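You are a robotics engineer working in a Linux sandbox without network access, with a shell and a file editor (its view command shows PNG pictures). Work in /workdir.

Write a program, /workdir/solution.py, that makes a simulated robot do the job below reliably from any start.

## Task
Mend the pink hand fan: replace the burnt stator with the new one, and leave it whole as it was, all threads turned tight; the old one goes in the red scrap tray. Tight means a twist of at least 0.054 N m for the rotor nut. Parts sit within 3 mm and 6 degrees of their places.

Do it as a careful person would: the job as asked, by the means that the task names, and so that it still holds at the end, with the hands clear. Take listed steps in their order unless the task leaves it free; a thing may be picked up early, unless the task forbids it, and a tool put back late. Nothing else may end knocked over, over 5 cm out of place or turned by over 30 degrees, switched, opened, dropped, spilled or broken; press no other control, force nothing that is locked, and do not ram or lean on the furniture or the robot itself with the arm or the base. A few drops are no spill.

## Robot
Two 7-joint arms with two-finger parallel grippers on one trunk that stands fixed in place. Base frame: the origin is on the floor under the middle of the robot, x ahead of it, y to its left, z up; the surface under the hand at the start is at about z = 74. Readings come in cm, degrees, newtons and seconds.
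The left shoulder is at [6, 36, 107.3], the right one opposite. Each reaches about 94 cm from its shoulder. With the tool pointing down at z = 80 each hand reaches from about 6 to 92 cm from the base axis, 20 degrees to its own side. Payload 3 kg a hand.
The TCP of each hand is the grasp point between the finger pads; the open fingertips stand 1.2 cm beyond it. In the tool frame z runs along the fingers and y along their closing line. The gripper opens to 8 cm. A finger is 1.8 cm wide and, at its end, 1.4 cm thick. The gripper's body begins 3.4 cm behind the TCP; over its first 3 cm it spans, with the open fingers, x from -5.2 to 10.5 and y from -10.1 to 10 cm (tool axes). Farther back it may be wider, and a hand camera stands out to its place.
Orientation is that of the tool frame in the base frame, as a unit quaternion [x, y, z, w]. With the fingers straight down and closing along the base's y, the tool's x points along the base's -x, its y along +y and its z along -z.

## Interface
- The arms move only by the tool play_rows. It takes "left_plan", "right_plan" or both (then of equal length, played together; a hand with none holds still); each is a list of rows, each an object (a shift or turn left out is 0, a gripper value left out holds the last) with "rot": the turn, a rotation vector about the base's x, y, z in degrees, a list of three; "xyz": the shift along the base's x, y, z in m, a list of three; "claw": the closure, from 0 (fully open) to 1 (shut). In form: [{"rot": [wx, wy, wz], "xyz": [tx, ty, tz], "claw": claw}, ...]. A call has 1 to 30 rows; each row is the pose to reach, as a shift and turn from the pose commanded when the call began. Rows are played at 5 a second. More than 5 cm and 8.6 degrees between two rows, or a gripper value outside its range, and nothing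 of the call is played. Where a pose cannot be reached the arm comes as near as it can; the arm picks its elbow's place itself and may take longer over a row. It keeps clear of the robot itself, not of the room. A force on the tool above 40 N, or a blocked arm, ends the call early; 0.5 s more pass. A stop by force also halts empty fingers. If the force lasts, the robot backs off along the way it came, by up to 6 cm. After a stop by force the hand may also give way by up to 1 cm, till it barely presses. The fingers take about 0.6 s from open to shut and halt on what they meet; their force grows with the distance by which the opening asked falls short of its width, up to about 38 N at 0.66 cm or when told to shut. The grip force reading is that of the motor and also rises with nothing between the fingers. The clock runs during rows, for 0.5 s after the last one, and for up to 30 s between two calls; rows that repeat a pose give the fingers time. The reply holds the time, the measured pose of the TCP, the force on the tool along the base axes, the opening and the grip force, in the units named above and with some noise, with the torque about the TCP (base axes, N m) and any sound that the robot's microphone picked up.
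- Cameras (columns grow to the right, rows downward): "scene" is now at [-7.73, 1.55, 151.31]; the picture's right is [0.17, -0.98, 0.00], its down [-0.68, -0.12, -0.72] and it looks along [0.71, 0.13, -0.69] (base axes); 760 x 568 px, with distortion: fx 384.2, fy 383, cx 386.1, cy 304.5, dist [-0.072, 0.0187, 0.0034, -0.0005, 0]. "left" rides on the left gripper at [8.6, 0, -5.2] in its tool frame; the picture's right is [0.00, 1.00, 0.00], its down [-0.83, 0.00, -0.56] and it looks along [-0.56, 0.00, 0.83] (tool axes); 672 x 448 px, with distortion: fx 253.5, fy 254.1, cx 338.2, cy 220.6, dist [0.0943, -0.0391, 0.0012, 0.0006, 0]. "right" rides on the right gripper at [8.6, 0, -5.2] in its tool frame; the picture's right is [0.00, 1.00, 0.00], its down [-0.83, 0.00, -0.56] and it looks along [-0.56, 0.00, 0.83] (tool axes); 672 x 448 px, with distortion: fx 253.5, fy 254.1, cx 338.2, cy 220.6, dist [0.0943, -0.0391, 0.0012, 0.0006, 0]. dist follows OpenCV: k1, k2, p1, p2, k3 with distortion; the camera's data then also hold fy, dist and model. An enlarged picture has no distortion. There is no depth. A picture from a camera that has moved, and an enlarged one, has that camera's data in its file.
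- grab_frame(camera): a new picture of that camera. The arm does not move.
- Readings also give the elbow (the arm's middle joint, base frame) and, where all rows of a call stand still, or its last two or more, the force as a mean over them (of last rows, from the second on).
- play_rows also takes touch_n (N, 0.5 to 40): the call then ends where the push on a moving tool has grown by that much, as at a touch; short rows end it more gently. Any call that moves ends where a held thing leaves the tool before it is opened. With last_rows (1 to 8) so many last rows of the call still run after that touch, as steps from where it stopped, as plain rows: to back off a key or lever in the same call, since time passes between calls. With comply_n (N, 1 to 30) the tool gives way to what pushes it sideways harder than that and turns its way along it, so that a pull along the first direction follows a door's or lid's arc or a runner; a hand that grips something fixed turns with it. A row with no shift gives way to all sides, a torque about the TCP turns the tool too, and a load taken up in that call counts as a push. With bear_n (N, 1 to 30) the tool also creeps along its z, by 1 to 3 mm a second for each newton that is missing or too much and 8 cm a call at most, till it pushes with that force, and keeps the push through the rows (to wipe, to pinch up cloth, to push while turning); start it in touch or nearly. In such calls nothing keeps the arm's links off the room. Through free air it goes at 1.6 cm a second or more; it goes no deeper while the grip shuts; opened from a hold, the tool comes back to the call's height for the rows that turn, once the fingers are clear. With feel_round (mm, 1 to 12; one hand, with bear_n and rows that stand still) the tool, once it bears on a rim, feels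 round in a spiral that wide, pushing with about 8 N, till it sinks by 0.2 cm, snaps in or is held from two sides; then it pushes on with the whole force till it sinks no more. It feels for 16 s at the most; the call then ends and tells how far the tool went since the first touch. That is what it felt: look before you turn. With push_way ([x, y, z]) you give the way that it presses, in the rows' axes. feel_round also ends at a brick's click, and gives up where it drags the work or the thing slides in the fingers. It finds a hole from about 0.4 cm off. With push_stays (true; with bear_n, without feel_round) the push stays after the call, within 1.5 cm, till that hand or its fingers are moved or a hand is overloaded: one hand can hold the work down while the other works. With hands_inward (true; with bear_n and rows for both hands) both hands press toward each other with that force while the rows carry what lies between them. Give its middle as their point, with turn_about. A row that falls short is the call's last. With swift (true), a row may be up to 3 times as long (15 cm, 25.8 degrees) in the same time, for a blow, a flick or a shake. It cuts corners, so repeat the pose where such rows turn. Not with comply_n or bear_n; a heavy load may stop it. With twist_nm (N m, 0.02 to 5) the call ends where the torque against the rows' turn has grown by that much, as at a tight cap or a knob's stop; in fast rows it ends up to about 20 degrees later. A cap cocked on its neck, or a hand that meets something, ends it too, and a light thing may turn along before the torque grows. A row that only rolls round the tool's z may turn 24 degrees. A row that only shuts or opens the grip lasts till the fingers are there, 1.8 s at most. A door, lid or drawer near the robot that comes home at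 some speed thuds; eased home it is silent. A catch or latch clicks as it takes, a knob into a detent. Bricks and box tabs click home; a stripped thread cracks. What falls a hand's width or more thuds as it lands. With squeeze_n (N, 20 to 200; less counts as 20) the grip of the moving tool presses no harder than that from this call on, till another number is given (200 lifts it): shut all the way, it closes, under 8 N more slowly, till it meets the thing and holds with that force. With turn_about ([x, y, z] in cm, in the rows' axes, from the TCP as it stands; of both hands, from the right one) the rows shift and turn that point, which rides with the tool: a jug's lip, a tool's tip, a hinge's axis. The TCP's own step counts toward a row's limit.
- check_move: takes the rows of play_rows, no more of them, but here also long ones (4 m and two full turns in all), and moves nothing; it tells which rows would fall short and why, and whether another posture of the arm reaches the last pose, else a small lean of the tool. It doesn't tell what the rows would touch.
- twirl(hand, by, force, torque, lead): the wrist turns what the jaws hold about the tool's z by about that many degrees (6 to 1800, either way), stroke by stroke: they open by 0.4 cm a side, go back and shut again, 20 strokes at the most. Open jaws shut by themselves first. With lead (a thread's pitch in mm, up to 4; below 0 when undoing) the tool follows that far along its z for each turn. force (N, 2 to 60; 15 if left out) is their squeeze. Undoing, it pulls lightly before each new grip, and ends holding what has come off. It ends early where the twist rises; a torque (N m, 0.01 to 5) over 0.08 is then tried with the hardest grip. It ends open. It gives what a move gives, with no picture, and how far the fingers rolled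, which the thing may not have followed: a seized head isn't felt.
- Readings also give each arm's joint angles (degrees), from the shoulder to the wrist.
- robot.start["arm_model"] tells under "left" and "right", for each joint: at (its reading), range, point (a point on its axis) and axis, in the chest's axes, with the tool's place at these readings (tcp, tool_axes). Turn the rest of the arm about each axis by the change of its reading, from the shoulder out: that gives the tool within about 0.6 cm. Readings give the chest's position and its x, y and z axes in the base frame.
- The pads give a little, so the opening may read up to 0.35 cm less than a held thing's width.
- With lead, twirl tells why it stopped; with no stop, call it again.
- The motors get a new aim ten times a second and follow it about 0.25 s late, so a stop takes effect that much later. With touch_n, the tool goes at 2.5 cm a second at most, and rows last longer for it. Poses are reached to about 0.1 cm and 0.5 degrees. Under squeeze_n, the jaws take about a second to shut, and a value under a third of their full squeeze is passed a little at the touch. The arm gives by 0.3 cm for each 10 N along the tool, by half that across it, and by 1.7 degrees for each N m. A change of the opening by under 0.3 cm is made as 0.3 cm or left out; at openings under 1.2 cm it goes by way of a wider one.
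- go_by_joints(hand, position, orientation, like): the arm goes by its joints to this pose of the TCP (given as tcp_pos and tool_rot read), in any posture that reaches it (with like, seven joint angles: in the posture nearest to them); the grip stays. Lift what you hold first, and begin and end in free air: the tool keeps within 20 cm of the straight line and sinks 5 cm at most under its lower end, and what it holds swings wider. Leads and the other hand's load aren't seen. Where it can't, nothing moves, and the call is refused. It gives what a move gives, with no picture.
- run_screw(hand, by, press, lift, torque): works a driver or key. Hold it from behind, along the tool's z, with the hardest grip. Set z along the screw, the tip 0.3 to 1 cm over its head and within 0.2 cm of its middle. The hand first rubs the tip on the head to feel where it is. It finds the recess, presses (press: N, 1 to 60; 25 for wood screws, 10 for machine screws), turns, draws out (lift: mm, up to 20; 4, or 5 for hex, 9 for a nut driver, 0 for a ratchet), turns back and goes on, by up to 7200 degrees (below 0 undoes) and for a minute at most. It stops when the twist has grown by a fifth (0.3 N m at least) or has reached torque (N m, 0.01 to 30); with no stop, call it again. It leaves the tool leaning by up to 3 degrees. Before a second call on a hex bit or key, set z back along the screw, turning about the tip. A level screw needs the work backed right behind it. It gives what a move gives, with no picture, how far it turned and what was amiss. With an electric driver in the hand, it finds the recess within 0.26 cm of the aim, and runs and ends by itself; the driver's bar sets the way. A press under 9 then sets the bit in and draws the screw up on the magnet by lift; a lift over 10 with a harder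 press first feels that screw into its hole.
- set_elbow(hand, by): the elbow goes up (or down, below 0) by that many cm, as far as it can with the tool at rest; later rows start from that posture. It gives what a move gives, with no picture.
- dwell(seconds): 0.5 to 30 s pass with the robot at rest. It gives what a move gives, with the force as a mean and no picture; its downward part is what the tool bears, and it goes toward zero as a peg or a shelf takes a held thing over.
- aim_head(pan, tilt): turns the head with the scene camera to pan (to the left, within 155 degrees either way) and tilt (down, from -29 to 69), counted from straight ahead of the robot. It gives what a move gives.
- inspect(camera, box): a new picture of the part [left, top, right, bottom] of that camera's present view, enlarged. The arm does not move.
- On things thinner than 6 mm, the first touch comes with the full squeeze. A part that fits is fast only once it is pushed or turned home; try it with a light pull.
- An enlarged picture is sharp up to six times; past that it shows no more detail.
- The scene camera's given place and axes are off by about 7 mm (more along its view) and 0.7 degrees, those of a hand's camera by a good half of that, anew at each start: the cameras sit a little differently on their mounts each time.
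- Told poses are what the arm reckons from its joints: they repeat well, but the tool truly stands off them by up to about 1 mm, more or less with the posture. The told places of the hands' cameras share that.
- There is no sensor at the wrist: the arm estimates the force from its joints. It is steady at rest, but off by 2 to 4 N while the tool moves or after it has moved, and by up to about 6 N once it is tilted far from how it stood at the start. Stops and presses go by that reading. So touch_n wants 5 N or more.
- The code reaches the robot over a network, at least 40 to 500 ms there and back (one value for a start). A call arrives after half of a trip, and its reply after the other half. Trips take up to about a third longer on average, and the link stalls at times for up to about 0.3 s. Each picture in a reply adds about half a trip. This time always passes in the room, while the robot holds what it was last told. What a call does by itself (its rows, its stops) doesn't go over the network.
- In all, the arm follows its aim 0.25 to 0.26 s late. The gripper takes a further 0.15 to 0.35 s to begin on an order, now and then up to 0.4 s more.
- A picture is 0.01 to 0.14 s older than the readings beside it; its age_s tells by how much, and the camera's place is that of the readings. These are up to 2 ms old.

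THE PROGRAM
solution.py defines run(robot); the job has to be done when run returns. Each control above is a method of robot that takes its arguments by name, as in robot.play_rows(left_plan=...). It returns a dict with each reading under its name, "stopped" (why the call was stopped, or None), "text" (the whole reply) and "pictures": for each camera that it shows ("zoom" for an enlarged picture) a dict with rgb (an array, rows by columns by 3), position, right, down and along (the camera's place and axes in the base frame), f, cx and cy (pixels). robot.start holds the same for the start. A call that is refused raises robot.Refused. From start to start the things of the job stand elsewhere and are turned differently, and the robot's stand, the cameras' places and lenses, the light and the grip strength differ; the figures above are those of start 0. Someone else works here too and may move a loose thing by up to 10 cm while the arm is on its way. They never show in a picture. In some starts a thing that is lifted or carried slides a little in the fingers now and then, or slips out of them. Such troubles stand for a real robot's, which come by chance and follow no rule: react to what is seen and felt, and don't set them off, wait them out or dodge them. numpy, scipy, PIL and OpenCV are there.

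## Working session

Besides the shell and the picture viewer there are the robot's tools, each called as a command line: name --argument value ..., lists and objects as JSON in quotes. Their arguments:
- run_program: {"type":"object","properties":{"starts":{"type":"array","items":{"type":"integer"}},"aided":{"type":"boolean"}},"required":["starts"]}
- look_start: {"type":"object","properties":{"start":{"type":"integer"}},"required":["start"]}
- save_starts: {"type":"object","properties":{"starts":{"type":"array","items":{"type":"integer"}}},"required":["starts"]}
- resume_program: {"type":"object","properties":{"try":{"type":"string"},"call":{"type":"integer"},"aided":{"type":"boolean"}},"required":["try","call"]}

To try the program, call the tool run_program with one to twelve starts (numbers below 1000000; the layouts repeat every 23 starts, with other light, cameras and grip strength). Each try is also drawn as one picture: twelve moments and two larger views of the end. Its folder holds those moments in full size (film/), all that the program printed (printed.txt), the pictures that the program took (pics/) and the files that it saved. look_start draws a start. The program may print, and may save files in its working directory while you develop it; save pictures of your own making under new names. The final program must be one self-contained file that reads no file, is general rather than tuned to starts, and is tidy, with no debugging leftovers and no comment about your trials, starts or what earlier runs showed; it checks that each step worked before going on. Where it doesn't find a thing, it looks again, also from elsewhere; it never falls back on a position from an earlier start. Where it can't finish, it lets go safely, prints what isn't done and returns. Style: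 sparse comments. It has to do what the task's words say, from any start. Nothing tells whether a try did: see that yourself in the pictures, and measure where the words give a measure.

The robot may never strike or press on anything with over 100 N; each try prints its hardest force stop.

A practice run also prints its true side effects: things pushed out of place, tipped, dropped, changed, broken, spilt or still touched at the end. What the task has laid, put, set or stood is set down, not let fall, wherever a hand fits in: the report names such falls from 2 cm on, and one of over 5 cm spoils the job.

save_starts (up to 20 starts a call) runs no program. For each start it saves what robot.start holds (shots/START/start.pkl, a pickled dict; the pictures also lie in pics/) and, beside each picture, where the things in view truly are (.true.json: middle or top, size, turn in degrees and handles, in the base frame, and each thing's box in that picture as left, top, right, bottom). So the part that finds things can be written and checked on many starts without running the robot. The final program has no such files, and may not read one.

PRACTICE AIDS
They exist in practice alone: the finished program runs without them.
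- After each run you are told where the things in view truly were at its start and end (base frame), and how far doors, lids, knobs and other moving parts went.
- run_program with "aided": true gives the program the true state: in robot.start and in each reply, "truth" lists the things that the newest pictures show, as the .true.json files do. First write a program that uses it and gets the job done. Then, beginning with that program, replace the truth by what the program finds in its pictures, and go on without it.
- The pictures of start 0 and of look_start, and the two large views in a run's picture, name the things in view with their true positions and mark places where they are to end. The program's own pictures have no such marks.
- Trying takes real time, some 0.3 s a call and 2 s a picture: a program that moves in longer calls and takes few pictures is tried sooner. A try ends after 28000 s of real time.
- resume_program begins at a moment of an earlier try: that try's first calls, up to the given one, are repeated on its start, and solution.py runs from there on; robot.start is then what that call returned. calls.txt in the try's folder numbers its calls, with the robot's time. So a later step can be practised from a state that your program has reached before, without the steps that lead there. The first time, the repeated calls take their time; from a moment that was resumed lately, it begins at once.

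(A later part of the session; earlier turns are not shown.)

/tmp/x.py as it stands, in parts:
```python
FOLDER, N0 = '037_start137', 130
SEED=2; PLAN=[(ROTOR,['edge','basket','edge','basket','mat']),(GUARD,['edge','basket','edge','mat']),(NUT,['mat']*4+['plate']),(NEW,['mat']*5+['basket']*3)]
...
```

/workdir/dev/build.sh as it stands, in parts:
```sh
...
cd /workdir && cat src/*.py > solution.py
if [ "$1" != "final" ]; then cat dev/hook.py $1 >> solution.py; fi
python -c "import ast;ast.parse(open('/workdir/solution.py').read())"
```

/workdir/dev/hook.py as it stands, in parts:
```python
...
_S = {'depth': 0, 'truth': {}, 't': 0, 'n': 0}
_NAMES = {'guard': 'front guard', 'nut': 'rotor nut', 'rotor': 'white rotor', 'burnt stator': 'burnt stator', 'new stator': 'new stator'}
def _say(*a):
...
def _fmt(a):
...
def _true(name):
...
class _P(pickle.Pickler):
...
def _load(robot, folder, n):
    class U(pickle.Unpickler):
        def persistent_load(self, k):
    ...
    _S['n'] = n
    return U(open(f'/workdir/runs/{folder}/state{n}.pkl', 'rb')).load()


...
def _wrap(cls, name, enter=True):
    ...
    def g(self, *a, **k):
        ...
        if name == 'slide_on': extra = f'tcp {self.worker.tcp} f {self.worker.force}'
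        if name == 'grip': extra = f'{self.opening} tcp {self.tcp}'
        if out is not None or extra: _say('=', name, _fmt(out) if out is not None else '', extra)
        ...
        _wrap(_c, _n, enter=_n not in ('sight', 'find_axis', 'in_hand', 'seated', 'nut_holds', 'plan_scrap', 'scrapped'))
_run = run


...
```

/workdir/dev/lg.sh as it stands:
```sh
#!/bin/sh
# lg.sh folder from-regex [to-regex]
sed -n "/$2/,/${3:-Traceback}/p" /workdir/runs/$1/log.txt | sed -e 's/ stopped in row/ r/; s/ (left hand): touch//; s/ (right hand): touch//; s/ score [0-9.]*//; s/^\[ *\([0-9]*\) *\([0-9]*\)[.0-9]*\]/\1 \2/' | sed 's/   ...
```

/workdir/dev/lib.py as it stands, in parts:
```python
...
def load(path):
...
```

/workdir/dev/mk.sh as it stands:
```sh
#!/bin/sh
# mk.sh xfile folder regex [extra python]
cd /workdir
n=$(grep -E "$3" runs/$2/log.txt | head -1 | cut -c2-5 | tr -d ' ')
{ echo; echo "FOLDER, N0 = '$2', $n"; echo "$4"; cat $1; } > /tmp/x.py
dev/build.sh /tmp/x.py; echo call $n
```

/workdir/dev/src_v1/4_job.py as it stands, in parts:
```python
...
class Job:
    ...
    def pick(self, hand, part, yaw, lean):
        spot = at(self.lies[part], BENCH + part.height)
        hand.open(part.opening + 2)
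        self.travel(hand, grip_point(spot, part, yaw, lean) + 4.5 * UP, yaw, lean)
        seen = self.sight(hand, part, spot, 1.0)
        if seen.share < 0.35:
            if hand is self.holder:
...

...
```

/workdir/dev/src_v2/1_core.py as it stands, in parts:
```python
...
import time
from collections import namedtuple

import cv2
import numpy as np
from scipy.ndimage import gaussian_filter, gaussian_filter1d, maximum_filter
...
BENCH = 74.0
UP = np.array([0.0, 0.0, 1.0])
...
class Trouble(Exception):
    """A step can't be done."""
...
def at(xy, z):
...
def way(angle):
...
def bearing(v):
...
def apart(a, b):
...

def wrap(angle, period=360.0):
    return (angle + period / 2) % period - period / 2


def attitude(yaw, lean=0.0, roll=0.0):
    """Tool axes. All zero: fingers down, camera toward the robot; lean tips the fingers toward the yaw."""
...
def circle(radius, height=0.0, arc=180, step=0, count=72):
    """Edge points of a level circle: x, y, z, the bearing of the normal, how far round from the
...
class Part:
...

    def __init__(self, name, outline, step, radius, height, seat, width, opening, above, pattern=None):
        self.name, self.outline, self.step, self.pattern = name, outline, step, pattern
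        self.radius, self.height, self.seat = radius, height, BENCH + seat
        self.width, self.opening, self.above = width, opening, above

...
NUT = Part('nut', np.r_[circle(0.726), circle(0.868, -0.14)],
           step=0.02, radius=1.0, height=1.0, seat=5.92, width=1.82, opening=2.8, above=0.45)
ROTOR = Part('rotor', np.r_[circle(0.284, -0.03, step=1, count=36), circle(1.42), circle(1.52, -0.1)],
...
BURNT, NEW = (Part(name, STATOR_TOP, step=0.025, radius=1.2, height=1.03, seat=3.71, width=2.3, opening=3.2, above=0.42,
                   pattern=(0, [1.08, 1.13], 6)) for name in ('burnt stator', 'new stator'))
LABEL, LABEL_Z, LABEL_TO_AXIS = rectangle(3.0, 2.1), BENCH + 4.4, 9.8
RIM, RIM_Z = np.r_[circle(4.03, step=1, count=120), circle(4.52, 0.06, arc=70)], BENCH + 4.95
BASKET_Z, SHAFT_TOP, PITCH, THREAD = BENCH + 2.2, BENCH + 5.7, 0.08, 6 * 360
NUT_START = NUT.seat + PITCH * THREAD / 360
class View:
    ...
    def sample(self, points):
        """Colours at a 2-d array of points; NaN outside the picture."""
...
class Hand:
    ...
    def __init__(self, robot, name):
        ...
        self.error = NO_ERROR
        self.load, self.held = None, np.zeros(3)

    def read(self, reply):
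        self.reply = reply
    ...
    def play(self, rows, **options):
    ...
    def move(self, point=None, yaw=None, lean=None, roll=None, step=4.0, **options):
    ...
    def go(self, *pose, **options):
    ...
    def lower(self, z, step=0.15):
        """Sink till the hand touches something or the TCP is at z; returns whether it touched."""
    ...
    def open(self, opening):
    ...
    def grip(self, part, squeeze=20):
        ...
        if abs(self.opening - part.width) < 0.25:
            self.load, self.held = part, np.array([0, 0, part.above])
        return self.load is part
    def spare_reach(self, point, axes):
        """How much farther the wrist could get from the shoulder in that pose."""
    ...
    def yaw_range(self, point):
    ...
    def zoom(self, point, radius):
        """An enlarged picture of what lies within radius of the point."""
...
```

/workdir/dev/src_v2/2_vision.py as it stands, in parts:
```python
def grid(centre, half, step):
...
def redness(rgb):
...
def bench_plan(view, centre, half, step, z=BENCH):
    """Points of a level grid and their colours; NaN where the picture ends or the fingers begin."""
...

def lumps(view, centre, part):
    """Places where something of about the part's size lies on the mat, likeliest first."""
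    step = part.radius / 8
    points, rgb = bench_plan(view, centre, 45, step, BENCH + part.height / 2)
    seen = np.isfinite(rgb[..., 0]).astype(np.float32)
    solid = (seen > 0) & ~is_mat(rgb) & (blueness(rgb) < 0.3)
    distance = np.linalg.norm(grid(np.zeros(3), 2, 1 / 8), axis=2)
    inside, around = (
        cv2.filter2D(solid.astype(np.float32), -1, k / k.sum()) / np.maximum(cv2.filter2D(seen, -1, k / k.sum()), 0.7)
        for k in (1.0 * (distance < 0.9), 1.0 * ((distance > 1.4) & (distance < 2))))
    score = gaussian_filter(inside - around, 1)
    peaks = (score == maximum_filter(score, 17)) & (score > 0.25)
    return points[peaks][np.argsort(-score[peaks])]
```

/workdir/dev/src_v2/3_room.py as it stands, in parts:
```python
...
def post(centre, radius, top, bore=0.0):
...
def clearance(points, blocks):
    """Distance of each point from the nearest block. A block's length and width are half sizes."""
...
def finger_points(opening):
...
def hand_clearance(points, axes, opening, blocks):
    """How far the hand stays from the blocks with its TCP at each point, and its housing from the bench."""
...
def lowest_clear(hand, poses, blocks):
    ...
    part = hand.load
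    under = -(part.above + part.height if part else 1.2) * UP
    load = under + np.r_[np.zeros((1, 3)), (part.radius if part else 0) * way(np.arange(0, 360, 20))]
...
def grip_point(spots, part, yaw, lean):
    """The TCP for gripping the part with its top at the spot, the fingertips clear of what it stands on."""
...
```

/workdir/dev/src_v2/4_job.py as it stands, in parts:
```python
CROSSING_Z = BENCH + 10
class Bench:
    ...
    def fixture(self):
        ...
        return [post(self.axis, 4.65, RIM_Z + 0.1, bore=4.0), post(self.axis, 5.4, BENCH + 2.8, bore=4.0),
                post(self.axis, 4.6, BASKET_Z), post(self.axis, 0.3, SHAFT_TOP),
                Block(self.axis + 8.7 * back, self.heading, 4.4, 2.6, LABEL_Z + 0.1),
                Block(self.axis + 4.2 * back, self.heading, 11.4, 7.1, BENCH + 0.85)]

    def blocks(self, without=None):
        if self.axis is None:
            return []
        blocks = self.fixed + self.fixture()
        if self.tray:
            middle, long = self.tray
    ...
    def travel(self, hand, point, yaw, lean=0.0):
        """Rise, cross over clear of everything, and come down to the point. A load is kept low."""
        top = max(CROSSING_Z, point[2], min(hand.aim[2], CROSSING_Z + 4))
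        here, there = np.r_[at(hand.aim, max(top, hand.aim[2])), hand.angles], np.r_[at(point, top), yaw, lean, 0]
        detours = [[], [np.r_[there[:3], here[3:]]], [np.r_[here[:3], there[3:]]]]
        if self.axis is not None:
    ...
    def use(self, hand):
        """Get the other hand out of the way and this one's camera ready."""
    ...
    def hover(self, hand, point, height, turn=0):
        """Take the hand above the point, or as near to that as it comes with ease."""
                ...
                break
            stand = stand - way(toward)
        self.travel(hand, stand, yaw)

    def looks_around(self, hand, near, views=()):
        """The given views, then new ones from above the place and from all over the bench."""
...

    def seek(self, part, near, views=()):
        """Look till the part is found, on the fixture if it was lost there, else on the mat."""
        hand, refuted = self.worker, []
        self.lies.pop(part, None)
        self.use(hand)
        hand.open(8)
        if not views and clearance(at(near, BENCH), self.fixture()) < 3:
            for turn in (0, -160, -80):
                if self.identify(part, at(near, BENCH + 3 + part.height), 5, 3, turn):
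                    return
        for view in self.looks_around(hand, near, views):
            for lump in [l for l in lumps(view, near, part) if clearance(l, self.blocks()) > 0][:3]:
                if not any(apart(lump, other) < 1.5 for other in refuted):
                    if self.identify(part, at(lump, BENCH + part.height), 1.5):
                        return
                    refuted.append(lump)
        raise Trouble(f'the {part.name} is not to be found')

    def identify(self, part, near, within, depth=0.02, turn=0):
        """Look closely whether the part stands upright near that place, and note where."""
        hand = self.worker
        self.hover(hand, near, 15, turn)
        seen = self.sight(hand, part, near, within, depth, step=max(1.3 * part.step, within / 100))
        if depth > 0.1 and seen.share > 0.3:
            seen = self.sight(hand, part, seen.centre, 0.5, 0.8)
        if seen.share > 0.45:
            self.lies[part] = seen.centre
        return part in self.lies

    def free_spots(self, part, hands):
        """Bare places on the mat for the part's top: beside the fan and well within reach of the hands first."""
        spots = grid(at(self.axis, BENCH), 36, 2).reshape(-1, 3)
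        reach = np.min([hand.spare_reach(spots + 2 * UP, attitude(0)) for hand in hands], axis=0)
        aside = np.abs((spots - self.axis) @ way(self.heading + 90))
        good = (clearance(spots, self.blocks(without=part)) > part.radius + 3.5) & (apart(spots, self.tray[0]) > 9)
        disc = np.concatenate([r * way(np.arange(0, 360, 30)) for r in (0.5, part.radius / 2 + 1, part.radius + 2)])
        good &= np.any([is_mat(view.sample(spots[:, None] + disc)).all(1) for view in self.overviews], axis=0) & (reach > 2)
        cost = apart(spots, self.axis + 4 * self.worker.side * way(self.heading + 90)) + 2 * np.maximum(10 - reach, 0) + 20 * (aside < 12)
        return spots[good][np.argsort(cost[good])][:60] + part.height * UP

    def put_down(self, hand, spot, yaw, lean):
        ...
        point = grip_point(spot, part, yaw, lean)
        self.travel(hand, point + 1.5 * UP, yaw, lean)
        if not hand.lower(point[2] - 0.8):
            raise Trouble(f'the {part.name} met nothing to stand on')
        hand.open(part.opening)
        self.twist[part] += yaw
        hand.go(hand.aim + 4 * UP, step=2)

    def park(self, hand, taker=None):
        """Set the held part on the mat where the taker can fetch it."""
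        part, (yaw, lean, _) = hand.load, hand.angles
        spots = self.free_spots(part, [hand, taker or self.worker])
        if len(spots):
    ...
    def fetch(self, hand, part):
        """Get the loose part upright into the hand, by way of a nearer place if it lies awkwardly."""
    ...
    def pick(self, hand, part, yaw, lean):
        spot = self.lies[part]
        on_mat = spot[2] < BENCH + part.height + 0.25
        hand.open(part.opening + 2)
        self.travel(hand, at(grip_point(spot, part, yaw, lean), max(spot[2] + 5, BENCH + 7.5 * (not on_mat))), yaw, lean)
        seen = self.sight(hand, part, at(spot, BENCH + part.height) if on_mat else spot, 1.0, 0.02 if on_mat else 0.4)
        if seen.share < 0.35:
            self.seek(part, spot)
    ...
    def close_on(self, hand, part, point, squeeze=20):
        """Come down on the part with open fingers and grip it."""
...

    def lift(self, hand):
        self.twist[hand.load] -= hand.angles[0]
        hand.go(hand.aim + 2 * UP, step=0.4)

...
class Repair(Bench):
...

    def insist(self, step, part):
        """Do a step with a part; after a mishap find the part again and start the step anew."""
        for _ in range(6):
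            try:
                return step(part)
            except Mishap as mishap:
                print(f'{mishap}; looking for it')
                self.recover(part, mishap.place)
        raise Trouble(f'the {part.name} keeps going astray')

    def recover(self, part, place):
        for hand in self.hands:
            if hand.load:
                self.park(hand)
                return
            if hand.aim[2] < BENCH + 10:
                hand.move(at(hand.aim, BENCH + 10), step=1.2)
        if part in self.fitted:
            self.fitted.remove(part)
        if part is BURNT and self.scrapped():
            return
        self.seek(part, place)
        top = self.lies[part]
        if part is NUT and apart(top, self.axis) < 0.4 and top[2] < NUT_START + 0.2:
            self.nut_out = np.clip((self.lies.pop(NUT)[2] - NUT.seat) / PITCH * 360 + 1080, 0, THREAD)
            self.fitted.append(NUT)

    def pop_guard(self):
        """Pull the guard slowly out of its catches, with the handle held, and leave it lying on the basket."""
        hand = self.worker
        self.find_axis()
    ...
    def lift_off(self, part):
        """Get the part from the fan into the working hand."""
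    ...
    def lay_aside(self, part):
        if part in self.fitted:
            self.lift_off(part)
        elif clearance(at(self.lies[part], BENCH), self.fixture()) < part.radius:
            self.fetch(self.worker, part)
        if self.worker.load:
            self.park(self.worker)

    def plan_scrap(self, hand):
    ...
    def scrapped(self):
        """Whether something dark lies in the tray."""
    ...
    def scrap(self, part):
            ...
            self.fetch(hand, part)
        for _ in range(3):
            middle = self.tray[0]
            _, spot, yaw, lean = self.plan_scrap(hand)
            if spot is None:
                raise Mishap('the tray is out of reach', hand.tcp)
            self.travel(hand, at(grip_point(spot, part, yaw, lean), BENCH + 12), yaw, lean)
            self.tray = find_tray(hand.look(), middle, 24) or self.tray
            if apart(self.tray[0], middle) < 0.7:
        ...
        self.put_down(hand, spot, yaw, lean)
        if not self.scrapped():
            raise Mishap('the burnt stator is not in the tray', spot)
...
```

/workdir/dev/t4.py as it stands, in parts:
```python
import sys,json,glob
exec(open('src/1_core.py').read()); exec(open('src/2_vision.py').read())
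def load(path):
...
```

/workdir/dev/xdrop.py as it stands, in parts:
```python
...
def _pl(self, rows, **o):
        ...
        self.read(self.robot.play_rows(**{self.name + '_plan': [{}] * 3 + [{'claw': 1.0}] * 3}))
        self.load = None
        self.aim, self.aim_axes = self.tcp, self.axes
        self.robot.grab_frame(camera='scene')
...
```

```bash
cd /workdir; python - <<'E'
def sub(s, a, b):
    assert s.count(a) == 1, (s.count(a), a)
    return s.replace(a, b)
def between(s, a, b, new):
    i = s.index(a); j = s.index(b, i) if b else len(s)
    return s[:i] + new + s[j:]
p='src/1_core.py'; s=open(p).read()
s=sub(s,"from collections import namedtuple\n","from collections import namedtuple\nfrom contextlib import suppress\nfrom itertools import product\n")
s=sub(s,'''above, pattern=None):
        self.name, self.outline, self.step, self.pattern = name, outline, step, pattern
''','''above, pattern=None, underside=None):
        self.name, self.outline, self.step, self.pattern, self.underside = name, outline, step, pattern, underside
''')
s=sub(s,"width=1.82, opening=2.8, above=0.45)","width=1.82, opening=2.8, above=0.45,\n           underside=np.r_[circle(0.27, count=48), circle(0.88)])")
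s=sub(s,"pattern=(0, [1.08, 1.13], 6)) for name","pattern=(0, [1.08, 1.13], 6), underside=np.r_[circle(0.42, count=36), circle(1.2, count=48)])\n              for name")
s=sub(s,"BASKET_Z, SHAFT_TOP, PITCH, THREAD = BENCH + 2.2,","BASKET_Z, SHAFT_TOP, PITCH, THREAD = BENCH + 1.6,")
s=sub(s,"""        self.load, self.held = None, np.zeros(3)

    def read""","""        self.load, self.held, self.hang = None, np.zeros(3), 0.0

    def read""")
s=sub(s,"""        self.load, self.held = None, np.zeros(3)
        self.play""","""        self.load = None
        self.play""")
s=sub(s,"self.load, self.held = part, np.array([0, 0, part.above])","self.load, self.held, self.hang = part, np.array([0, 0, part.above]), part.above + part.height")
open(p,'w').write(s)

p='src/2_vision.py'; s=open(p).read()
s=between(s,"def lumps(",None,'''def lumps(view, centre, part):
    """Places where something of about the part's size stands out from the plain mat, likeliest first."""
    points, rgb = bench_plan(view, centre, 38, 0.2, BENCH + part.height / 2)
    dx, dy = (np.nan_to_num(gaussian_filter(np.log(rgb + 20), (1, 1, 0), order=o)) for o in ((1, 0, 0), (0, 1, 0)))
    xx, xy, yy = (gaussian_filter((a * b).sum(2), 3 * part.radius) for a, b in ((dx, dx), (dx, dy), (dy, dy)))
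    score = xx + yy - np.hypot(xx - yy, 2 * xy)
    peaks = (score == maximum_filter(score, int(15 * part.radius))) & (score > 0.06 ** 2)
    ring = (part.radius + np.array([1.2, 2]))[:, None, None] * way(np.arange(0, 360, 10))
    return [point for point in points[peaks][np.argsort(-score[peaks])]
            if (redness(view.sample(point + ring)) < -0.08).mean() > 0.55]


def edge_maps(view, sigma):
    """For twelve directions in the picture, how well an edge runs that way at each pixel."""
    dx, dy = (12 * sigma * gaussian_filter(np.log(view.rgb + 20), (sigma, sigma, 0), order=o) for o in ((0, 1, 0), (1, 0, 0)))
    strength = np.array([np.tanh(np.abs(dx * c + dy * s).max(2)) for c, s, _ in way(np.arange(0, 180, 15))])
    return np.pad(np.roll(strength, 6, 0) - 0.7 * strength, ((0, 0), (1, 1), (1, 1))).astype(np.float32)


def pose_match(views, maps, part, middles, normal, thin=1):
    """How well the undistorted views show the part at each of the middles, its top facing along the normal."""
    axes, total, count = tipped(normal), 0, 0
    faces = [(part.outline, axes), (part.underside, axes * [1, -1, -1])]
    for (view, edges), (outline, face) in product(zip(views, maps), faces):
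        if outline is None:
            continue
        outline, sight = outline[::thin], unit(view.origin - middles.mean(0))
        walls, outer = way(outline[:, 3]) @ face.T, apart(outline, 0 * UP) > 0.45 * part.width
        shown = (face[:, 2] @ sight > 0.2) | outer & (walls @ sight > 0.2)
        offsets = ((outline[shown, :3] + part.height / 2 * UP) @ face.T @ view.axes).astype(np.float32)
        centres, tangents = view.rays(middles).astype(np.float32), np.cross(face[:, 2], walls[shown]) @ view.axes
        rays = centres.mean(0) + offsets
        direction = np.round(bearing((tangents - rays * tangents[:, 2:] / rays[:, 2:]).T) / 15).astype(int) % 12
        x, y, z = (centres[:, i, None] + offsets[:, i] for i in range(3))
        u = np.clip(x / z * view.focal[0] + view.middle[0] + 1.5, 0, edges.shape[2] - 1).astype(int)
        v = np.clip(y / z * view.focal[1] + view.middle[1] + 1.5, 0, edges.shape[1] - 1).astype(int)
        total, count = total + edges[direction, v, u].sum(1), count + shown.sum()
    return total / (count + 60 / thin)


def find_pose(views, part, middles, step):
    """Score, middle and normal of the part's best match in any posture near one of the middles."""
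    rises = 1 - (np.arange(120) + 0.5) / 60
    normals = np.r_[[UP, -UP], way(137.508 * np.arange(120)) * np.sqrt(1 - rises ** 2)[:, None] + rises[:, None] * UP]
    coarse, fine = ([edge_maps(view, blur * view.focal[0] / view.rays(middles.mean(0))[2]) for view in views]
                    for blur in (step / 2, 0.05))
    guesses, matches = [], []
    for normal in normals[normals[:, 2] > 0.3] if part.underside is None else normals:
        scores = pose_match(views, coarse, part, middles, normal, thin=4)
        for _ in range(3):
            guesses.append((scores.max(), middles[scores.argmax()], normal))
            scores[np.linalg.norm(middles - guesses[-1][1], axis=1) < 1] = -1
    shifts = np.array(list(product((0, -1, 1), repeat=3)))
    for _, middle, normal in sorted(guesses, key=lambda g: -g[0])[:25]:
        for maps, size in zip([coarse] * 2 + [fine] * 5, (0.6, 0.4, 0.3, 0.3, 0.2, 0.15, 0.1)):
            places = middle + size * step * shifts
            leans = [unit(n) for n in normal + 0.25 * size * shifts[::3] @ tipped(normal).T]
            scores = np.array([pose_match(views, maps, part, places, lean) for lean in leans])
            i, j = np.unravel_index(scores.argmax(), scores.shape)
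            normal, middle = leans[i], places[j]
        matches.append((scores.max(), middle, normal))
    return max(matches, key=lambda m: m[0])
''')
open(p,'w').write(s)

p='src/1_core.py'; s=open(p).read()
s=sub(s,"def wrap(angle",'''def unit(v):
    return v / np.linalg.norm(v)


def tilt(normal):
    return np.degrees(np.arctan2(np.hypot(*normal[:2]), normal[2]))


def tipped(normal):
    """Axes with z along the normal and a level y."""
    return Rotation.from_euler('ZY', [bearing(normal), tilt(normal)], degrees=True).as_matrix()


def wrap(angle''')
open(p,'w').write(s)

p='src/3_room.py'; s=open(p).read()
s=sub(s,"under = -(part.above + part.height if part else 1.2) * UP","under = -(hand.hang if part else 1.2) * UP")
s+='''

def plan_righting(hand, part, middle, normal, blocks):
    """The best way to grip the part as it lies and tip it toward upright: merit, TCP, yaw, lean and last lean."""
    best, opening, small = (-np.inf, None, 0, 0, 0), part.width + 0.6, part.underside is not None
    top = middle + normal * part.height / 2
    offsets = np.array([[x, 0, z] for x in (0, -0.3, 0.3, -0.6, 0.6) for z in (0.5, 0.7, 0.9, 1.05)])
    low, high = hand.yaw_range(middle)
    yaws = [y for y in bearing(normal) + np.arange(-540, 540, 10) if low - 5 <= y <= high + 5]
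    for lean, yaw in product(sorted(range(-50, 31, 5), key=abs), yaws):
        axes, ahead = attitude(yaw, lean), np.degrees(np.arctan2(normal @ way(yaw), normal[2]))
        askew = abs(axes[:, 1] @ normal)
        last = min(np.clip(lean + ahead, -50, 30), -50, 30, key=lambda end: abs(wrap(ahead + lean - end)))
        points = (middle if small else top - 0.3 * normal) - offsets @ axes.T
        cost = (abs(wrap(ahead + lean - last)) / 15 + 6 * askew + (abs(lean) + abs(last)) / 150
                + 0.5 * np.abs(offsets[:, 0]) + offsets[:, 2] + 30 * np.maximum(0.5 - hand.spare_reach(points, axes), 0))
        if askew > 0.25 or -cost.min() < best[0]:
            continue
        fingers = points[:, None] + finger_points(opening) @ axes.T
        room = np.minimum(hand_clearance(points, axes, opening, blocks), fingers[..., 2].min(1) - BENCH + 0.1)
        if not small:
            room = np.minimum(room, ((fingers - top) @ normal).min(1) + 1.0)
        merit = np.where(room > -0.2, 8 * np.minimum(room - 0.25, 0) - cost, -np.inf)
        if merit.max() > best[0]:
            best = (merit.max(), points[merit.argmax()], yaw, lean, last)
    return best
'''
open(p,'w').write(s)

p='src/4_job.py'; s=open(p).read()
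s=sub(s,"""                post(self.axis, 4.6, BASKET_Z), post(self.axis, 0.3, SHAFT_TOP),
""","""                post(self.axis, 4.6, BASKET_Z), post(self.axis, 1.1, NEW.seat - NEW.height),
""")
s=sub(s,"""    def blocks(self, without=None):
        if self.axis is None:
            return []
        blocks = self.fixed + self.fixture()
""","""    def blocks(self, without=None, shaft=True):
        if self.axis is None:
            return []
        blocks = self.fixed + self.fixture() + [post(self.axis, 0.3, SHAFT_TOP)] * shaft
""")
s=sub(s,"""        top = max(CROSSING_Z, point[2], min(hand.aim[2], CROSSING_Z + 4))
        here, there = np.r_[at(hand.aim, max(top, hand.aim[2])), hand.angles], np.r_[at(point, top), yaw, lean, 0]
""","""        top = max(CROSSING_Z, min(max(point[2], hand.aim[2]), CROSSING_Z + 4))
        here = np.r_[at(hand.aim, max(top, hand.aim[2])), hand.angles]
        there = np.r_[at(point, max(top, point[2])), yaw, lean, 0]
""")
s=sub(s,"""            stand = stand - way(toward)
        self.travel(hand, stand, yaw)
""","""            stand = stand - way(toward)
        with suppress(Trouble):
            self.travel(hand, stand, yaw)
""")
s=between(s,"    def seek(self, part","    def free_spots",'''    def seek(self, part, near, views=()):
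        """Find the part, and unless it stands on the mat or sits on the thread, stand it on the mat."""
        self.lies.pop(part, None)
        for _ in range(8):
            middle, normal = self.scour(part, near, views)
            top = middle + normal * part.height / 2
            on_thread = part is NUT and apart(top, self.axis) < 0.3 and top[2] < NUT_START + 0.2
            if tilt(normal) < 12 and (on_thread or top[2] < BENCH + part.height + 0.2):
                self.lies[part] = top
                return
            near, views = self.set_upright(part, middle, normal), ()
        raise Trouble(f'the {part.name} will not stand upright')

    def scour(self, part, near, views):
        """Look on the mat, then on the fixture, then farther afield; returns the part's middle and normal."""
        hand, refuted = self.worker, []
        self.use(hand)
        hand.open(8)
        by_fixture = not views and clearance(at(near, BENCH), self.fixture()) < 6
        for count, view in enumerate(self.looks_around(hand, near, views)):
            for lump in lumps(view, near, part):
                sight = lump + np.arange(0, 6, 0.5)[:, None] * (view.origin - lump) / (view.origin - lump)[2]
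                if lump[0] > 35 and clearance(sight, self.blocks()).min() > 0.3 and all(apart(lump, r) > 2 for r in refuted):
                    found = self.identify(part, lump) or self.examine(part, lump, 2.5)
                    if found:
                        return found
                    refuted.append(lump)
            if by_fixture and count in (1, 3):
                found = self.examine(part, near if count == 1 else self.axis - 3 * way(self.heading), 5 + count)
                if found:
                    return found
        raise Trouble(f'the {part.name} is not to be found')

    def identify(self, part, near):
        """A quick look whether the part stands upright on the mat there."""
        self.hover(self.worker, near, 15)
        seen = self.sight(self.worker, part, at(near, BENCH + part.height), 1.5, step=1.3 * part.step)
        return (seen.centre - part.height / 2 * UP, UP) if seen.share > 0.45 else None

    def examine(self, part, near, within):
        """Look from three sides whether the part lies about there in any posture."""
        hand, step, views = self.worker, part.width / 8, []
        for turn in (0, -90, -180):
            self.hover(hand, near, 13, turn)
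            views.append(hand.zoom(at(near, BENCH + 2), within + 0.5 + part.radius / 2))
        middles = np.concatenate([grid(at(near, z), within, step).reshape(-1, 3)
                                  for z in np.arange(BENCH + part.height / 2, BENCH + 7.5, step)])
        room = np.minimum(clearance(middles, self.blocks(shaft=False)), middles[:, 2] - BENCH)
        resting = (room > part.height / 2 - 0.4) & (room < min(part.radius, 2.6) + 0.3)
        score, middle, normal = find_pose(views, part, middles[resting], step)
        return (middle, normal) if score > 0.35 else None

    def set_upright(self, part, middle, normal):
        """Take the part as it lies, tip it as far toward upright as the hand can, and set it on the mat."""
        plans = {hand: plan_righting(hand, part, middle, normal, self.blocks()) for hand in self.hands}
        hand = max(plans, key=lambda h: plans[h][0] + 0.5 * (h is self.worker))
        merit, point, yaw, lean, last = plans[hand]
        if merit < -30:
            raise Trouble(f'the {part.name} lies where the fingers cannot get at it')
        self.use(hand)
        hand.open(part.width + 0.6)
        self.travel(hand, at(point, max(point[2] + 4, BENCH + 8)), yaw, lean)
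        if not self.close_on(hand, part, point):
            return middle
        hand.hang = part.radius + 1.5
        self.lift(hand, SHAFT_TOP + hand.hang - point[2])
        self.park(hand, lean=last)
        return self.lies.pop(part)

''')
s=sub(s,"""        self.travel(hand, point + 1.5 * UP, yaw, lean)
        if not hand.lower(point[2] - 0.8):""","""        self.travel(hand, at(point, BENCH + hand.hang + 3.2), yaw, lean)
        if not hand.lower(point[2] - 0.8, step=0.2):""")
s=sub(s,'''    def park(self, hand, taker=None):
        """Set the held part on the mat where the taker can fetch it."""
        part, (yaw, lean, _) = hand.load, hand.angles
''','''    def park(self, hand, taker=None, lean=None):
        """Set the held part on the mat where the taker can fetch it."""
        part, yaw, lean = hand.load, hand.angles[0], hand.angles[1] if lean is None else lean
''')
s=sub(s,"""        spot = self.lies[part]
        on_mat = spot[2] < BENCH + part.height + 0.25
        hand.open(part.opening + 2)
        self.travel(hand, at(grip_point(spot, part, yaw, lean), max(spot[2] + 5, BENCH + 7.5 * (not on_mat))), yaw, lean)
        seen = self.sight(hand, part, at(spot, BENCH + part.height) if on_mat else spot, 1.0, 0.02 if on_mat else 0.4)
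""","""        spot = at(self.lies[part], BENCH + part.height)
        hand.open(part.opening + 2)
        self.travel(hand, at(grip_point(spot, part, yaw, lean), spot[2] + 5), yaw, lean)
        seen = self.sight(hand, part, spot, 1.0)
""")
s=sub(s,"""    def lift(self, hand):
        self.twist[hand.load] -= hand.angles[0]
        hand.go(hand.aim + 2 * UP, step=0.4)""","""    def lift(self, hand, by=2.0):
        self.twist[hand.load] -= hand.angles[0]
        hand.go(hand.aim + by * UP, step=0.4)""")
s=sub(s,"""        hand.open(part.opening)
        hand.move(hand.aim + 3 * UP, step=1)""","""        hand.open(part.width + 0.8)
        hand.move(hand.aim + 3 * UP, step=1)""")
s=between(s,"    def insist(","    def pop_guard",'''    def insist(self, step, part):
        """Do a step with a part; after a mishap find the part again and start the step anew."""
        place = None
        for _ in range(8):
            try:
                if place is not None:
                    self.recover(part, place)
                return step(part)
            except Mishap as mishap:
                print(f'Trying again: {mishap}.')
                place = mishap.place
        raise Trouble(f'the {part.name} keeps going astray')

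    def recover(self, part, place):
        for hand in self.hands:
            if hand.load:
                self.park(hand)
                return
            if hand.aim[2] < BENCH + 10:
                hand.move(at(hand.aim, BENCH + 10), step=1.2)
        if part in self.fitted:
            self.fitted.remove(part)
        if part is BURNT and self.scrapped():
            return
        self.seek(part, place)
        if apart(self.lies[part], self.axis) < 1:
            self.nut_out = np.clip((self.lies.pop(NUT)[2] - NUT.seat) / PITCH * 360 + 1080, 0, THREAD)
            self.fitted.append(NUT)

''')
s=sub(s,"""            self.lift_off(part)
        elif clearance(at(self.lies[part], BENCH), self.fixture()) < part.radius:
            self.fetch(self.worker, part)
        if self.worker.load:
            self.park(self.worker)
""","""            self.lift_off(part)
            self.park(self.worker)
""")
s=between(s,"        for _ in range(3):\n            middle = self.tray[0]","        if not self.scrapped():","""        _, spot, yaw, lean = self.plan_scrap(hand)
        if spot is None:
            raise Trouble('the tray is out of reach')
        self.put_down(hand, spot, yaw, lean)
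""")
open(p,'w').write(s)

p='dev/hook.py'; s=open(p).read()
s=sub(s,"        if name == 'grip':","        if name in ('examine', 'identify'): extra = _true(_NAMES[a[0].name])\n        if name == 'grip':")
s=sub(s,"_run = run\n","""_fp, _pr = find_pose, plan_righting


def find_pose(views, part, middles, step):
    out = _fp(views, part, middles, step)
    _say('pose', f'{out[0]:.2f}', out[1], f'tilt {tilt(out[2]):.0f} to {bearing(out[2]):.0f}')
    pickle.dump(dict(part=part.name, views=[(v.picture, v.origin, v.axes) for v in views], middles=middles, step=step, truth=_S['truth'].get(_NAMES[part.name])), open(f"pose{_S['n']}.pkl", 'wb'))
    return out


def plan_righting(*a):
    out = _pr(*a); _say('righting', a[0].name, _fmt(out)); return out
_run = run
""")
s=sub(s,"    return U(open(f'/workdir/runs/{folder}/state{n}.pkl', 'rb')).load()","    job = U(open(f'/workdir/runs/{folder}/state{n}.pkl', 'rb')).load()\n    for h in job.hands: h.__dict__.setdefault('hang', 0)\n    return job")
open(p,'w').write(s)
E
cat > dev/xbad.py <<'E'

def experiment(robot):
    job = _load(robot, FOLDER, N0)
    hand = job.worker
    rng = np.random.default_rng(SEED)
    for part, kind in PLAN:
        _say('CASE', part.name, kind)
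        try:
            job.fetch(hand, part)
            b = rng.uniform(0, 360)
            if kind in ('mat', 'flip'):
                spots = job.free_spots(NUT, [hand]); target = spots[rng.integers(10)]; z = 81.5 if kind == 'mat' else 77.5
            elif kind == 'plate': target = job.axis + rng.uniform(-9, -4) * way(0) + rng.choice([-1, 1]) * rng.uniform(4.5, 7) * way(90); z = 81.8
            elif kind == 'edge': target = job.axis + rng.uniform(5, 9) * way(rng.choice([-1, 1]) * rng.uniform(50, 150)); z = 82.6
            else: target = job.axis + rng.uniform(0.5, 3) * way(b); z = 82.6 if part.radius > 2 else 81.6
            v = (1.8 if kind == 'mat' else 0.4) * way(b + 90)
            hand.go(at(hand.aim, 84)); hand.go(at(target - 4 * v, 84), 0); hand.go(at(target - 4 * v, z), lean=-50 if kind == 'flip' else 0)
            if kind == 'flip': hand.go(at(hand.aim, 79), lean=-70)
            hand.load = None
            hand.play([{'xyz': (k * v / 100).tolist(), 'claw': 1.0 if k < 3 else 1 - (part.width + 0.7) / 8} for k in range(1, 7)])
            hand.aim = hand.tcp
            place = hand.tcp
            hand.go(at(hand.aim, 86), lean=0)
            job.recover(part, place)
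            robot.grab_frame(camera=hand.name)
            _say('RESULT', part.name, kind, job.lies.get(part), _true(_NAMES[part.name]), _true('pink hand fan'))
        except Trouble as t:
            _say('RESULT', part.name, kind, 'FAILED', t, _true(_NAMES[part.name]), _true('pink hand fan'))
            print('failed', part.name, kind, t)
            return
E
dev/mk.sh dev/xbad.py 037_start137 "fit new stator" "SEED=3; PLAN=[(GUARD,'edge'),(ROTOR,'basket'),(NUT,'flip'),(NEW,'flip'),(NUT,'plate'),(ROTOR,'edge'),(GUARD,'basket'),(NEW,'basket')]"
```

```text
call 130
```

resume_program --try "037_start137" --call 130 --aided true

```text
start 137: the program ran to its end; ended at 418 s after 62 calls; force stops 0; side effects: none; picture: runs/042_start137/film.png
truly, at the start (base frame, cm): new stator middle [48.0, 5.5, 74.6], turned 176.0 degrees; white rotor middle [69.2, 6.0, 77.8], turned -90.0 degrees; front guard middle [69.0, 6.0, 79.6], turned -90.0 degrees; rework scrap top [67.0, -19.0, 74.4], turned -90.0 degrees; red scrap tray middle [67.0, -19.0, 75.5], turned -90.0 degrees; spare part peg middle [63.0, 23.0, 74.6], turned -90.0 degrees; pink hand fan middle [64.8, 6.0, 77.2], turned -90.0 degrees
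truly, at the end (base frame, cm): new stator middle [48.0, 5.5, 74.6], turned 176.0 degrees; white rotor middle [70.5, 6.8, 80.4], turned -95.0 degrees; rotor nut middle [71.1, 19.8, 74.5], turned 67.0 degrees; front guard middle [71.1, 31.8, 75.0], turned -88.0 degrees; burnt stator middle [66.5, -19.1, 74.9], turned -120.0 degrees; rework scrap top [67.0, -19.0, 74.4], turned -90.0 degrees; pink hand fan middle [64.7, 6.0, 77.2], turned -89.0 degrees; spare part peg middle [63.0, 23.0, 74.6], turned -90.0 degrees; leaflet middle [94.9, 7.2, 87.3], turned -82.0 degrees; red scrap tray middle [67.0, -19.0, 75.5], turned -90.0 degrees
failed rotor basket the rotor lies where the fingers cannot get at it
```

```bash
cd /workdir; cat > dev/bad.sh <<'E'
#!/bin/sh
f=${1:-$(ls /workdir/runs | tail -1)}
/workdir/dev/lg.sh $f . END | grep -E "CASE|RESULT|pose|righting|raised|Traceback|Error|= examine|= identify|DROP|heard|limit|left the|Trying|FINAL|File " | sed 's/= examine ([^)]*)/ex/; s/= examine/ex NONE/; s/= identify ([^)]*)/id OK/; s/= identify/id/' | cut -c1-${2:-170}
E
chmod +x dev/bad.sh; dev/bad.sh
```

```text
130 0 CASE guard edge
153 324 pose 0.50 [67.48 -0.23 77.69] tilt 46 to -105
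153 324 ex true [67.4 -0.3 78.7] yaw -80.0 tilt 47
153 324 righting left (-1.21, [67.2 -1.3 78.77], -104.74, -45, 1.20)
153 324 righting right (-1.36, [67.23 -1.2 79.05], 75.26, 30, -16.20)
168 370 id OK true [71.1 31.8 76. ] yaw -88.0 tilt 0
169 370 RESULT guard edge [71.13 31.8 75.92] true [71.1 31.8 76. ] yaw -88.0 tilt 0 true [64.9 5.9 79.6] yaw -91.0 tilt 0
169 370 CASE rotor basket
192 417 pose 0.51 [67.74 3.3 77.62] tilt 90 to -110
192 417 ex true [70.5 6.8 81.4] yaw -95.0 tilt 8
192 417 righting left (-inf, None, 0, 0, 0)
192 417 righting right (-inf, None, 0, 0, 0)
192 417 raised Trouble the rotor lies where the fingers cannot get at it
192 417 RESULT rotor basket FAILED the rotor lies where the fingers cannot get at it true [70.5 6.8 81.4] yaw -95.0 tilt 8 true [64.7 6. 79.6] yaw -89.0 tilt 0
192 417 FINAL front gua [ 2.3 25.7 75. ] 1 t0 | rotor nut [ 2.3 13.7 74.5] 156 t0 | white rot [ 1.7 0.7 80.4] -6 t8 | burnt sta [ -2.3 -25.2 74.9] -31 t0 | new stato [-20
```

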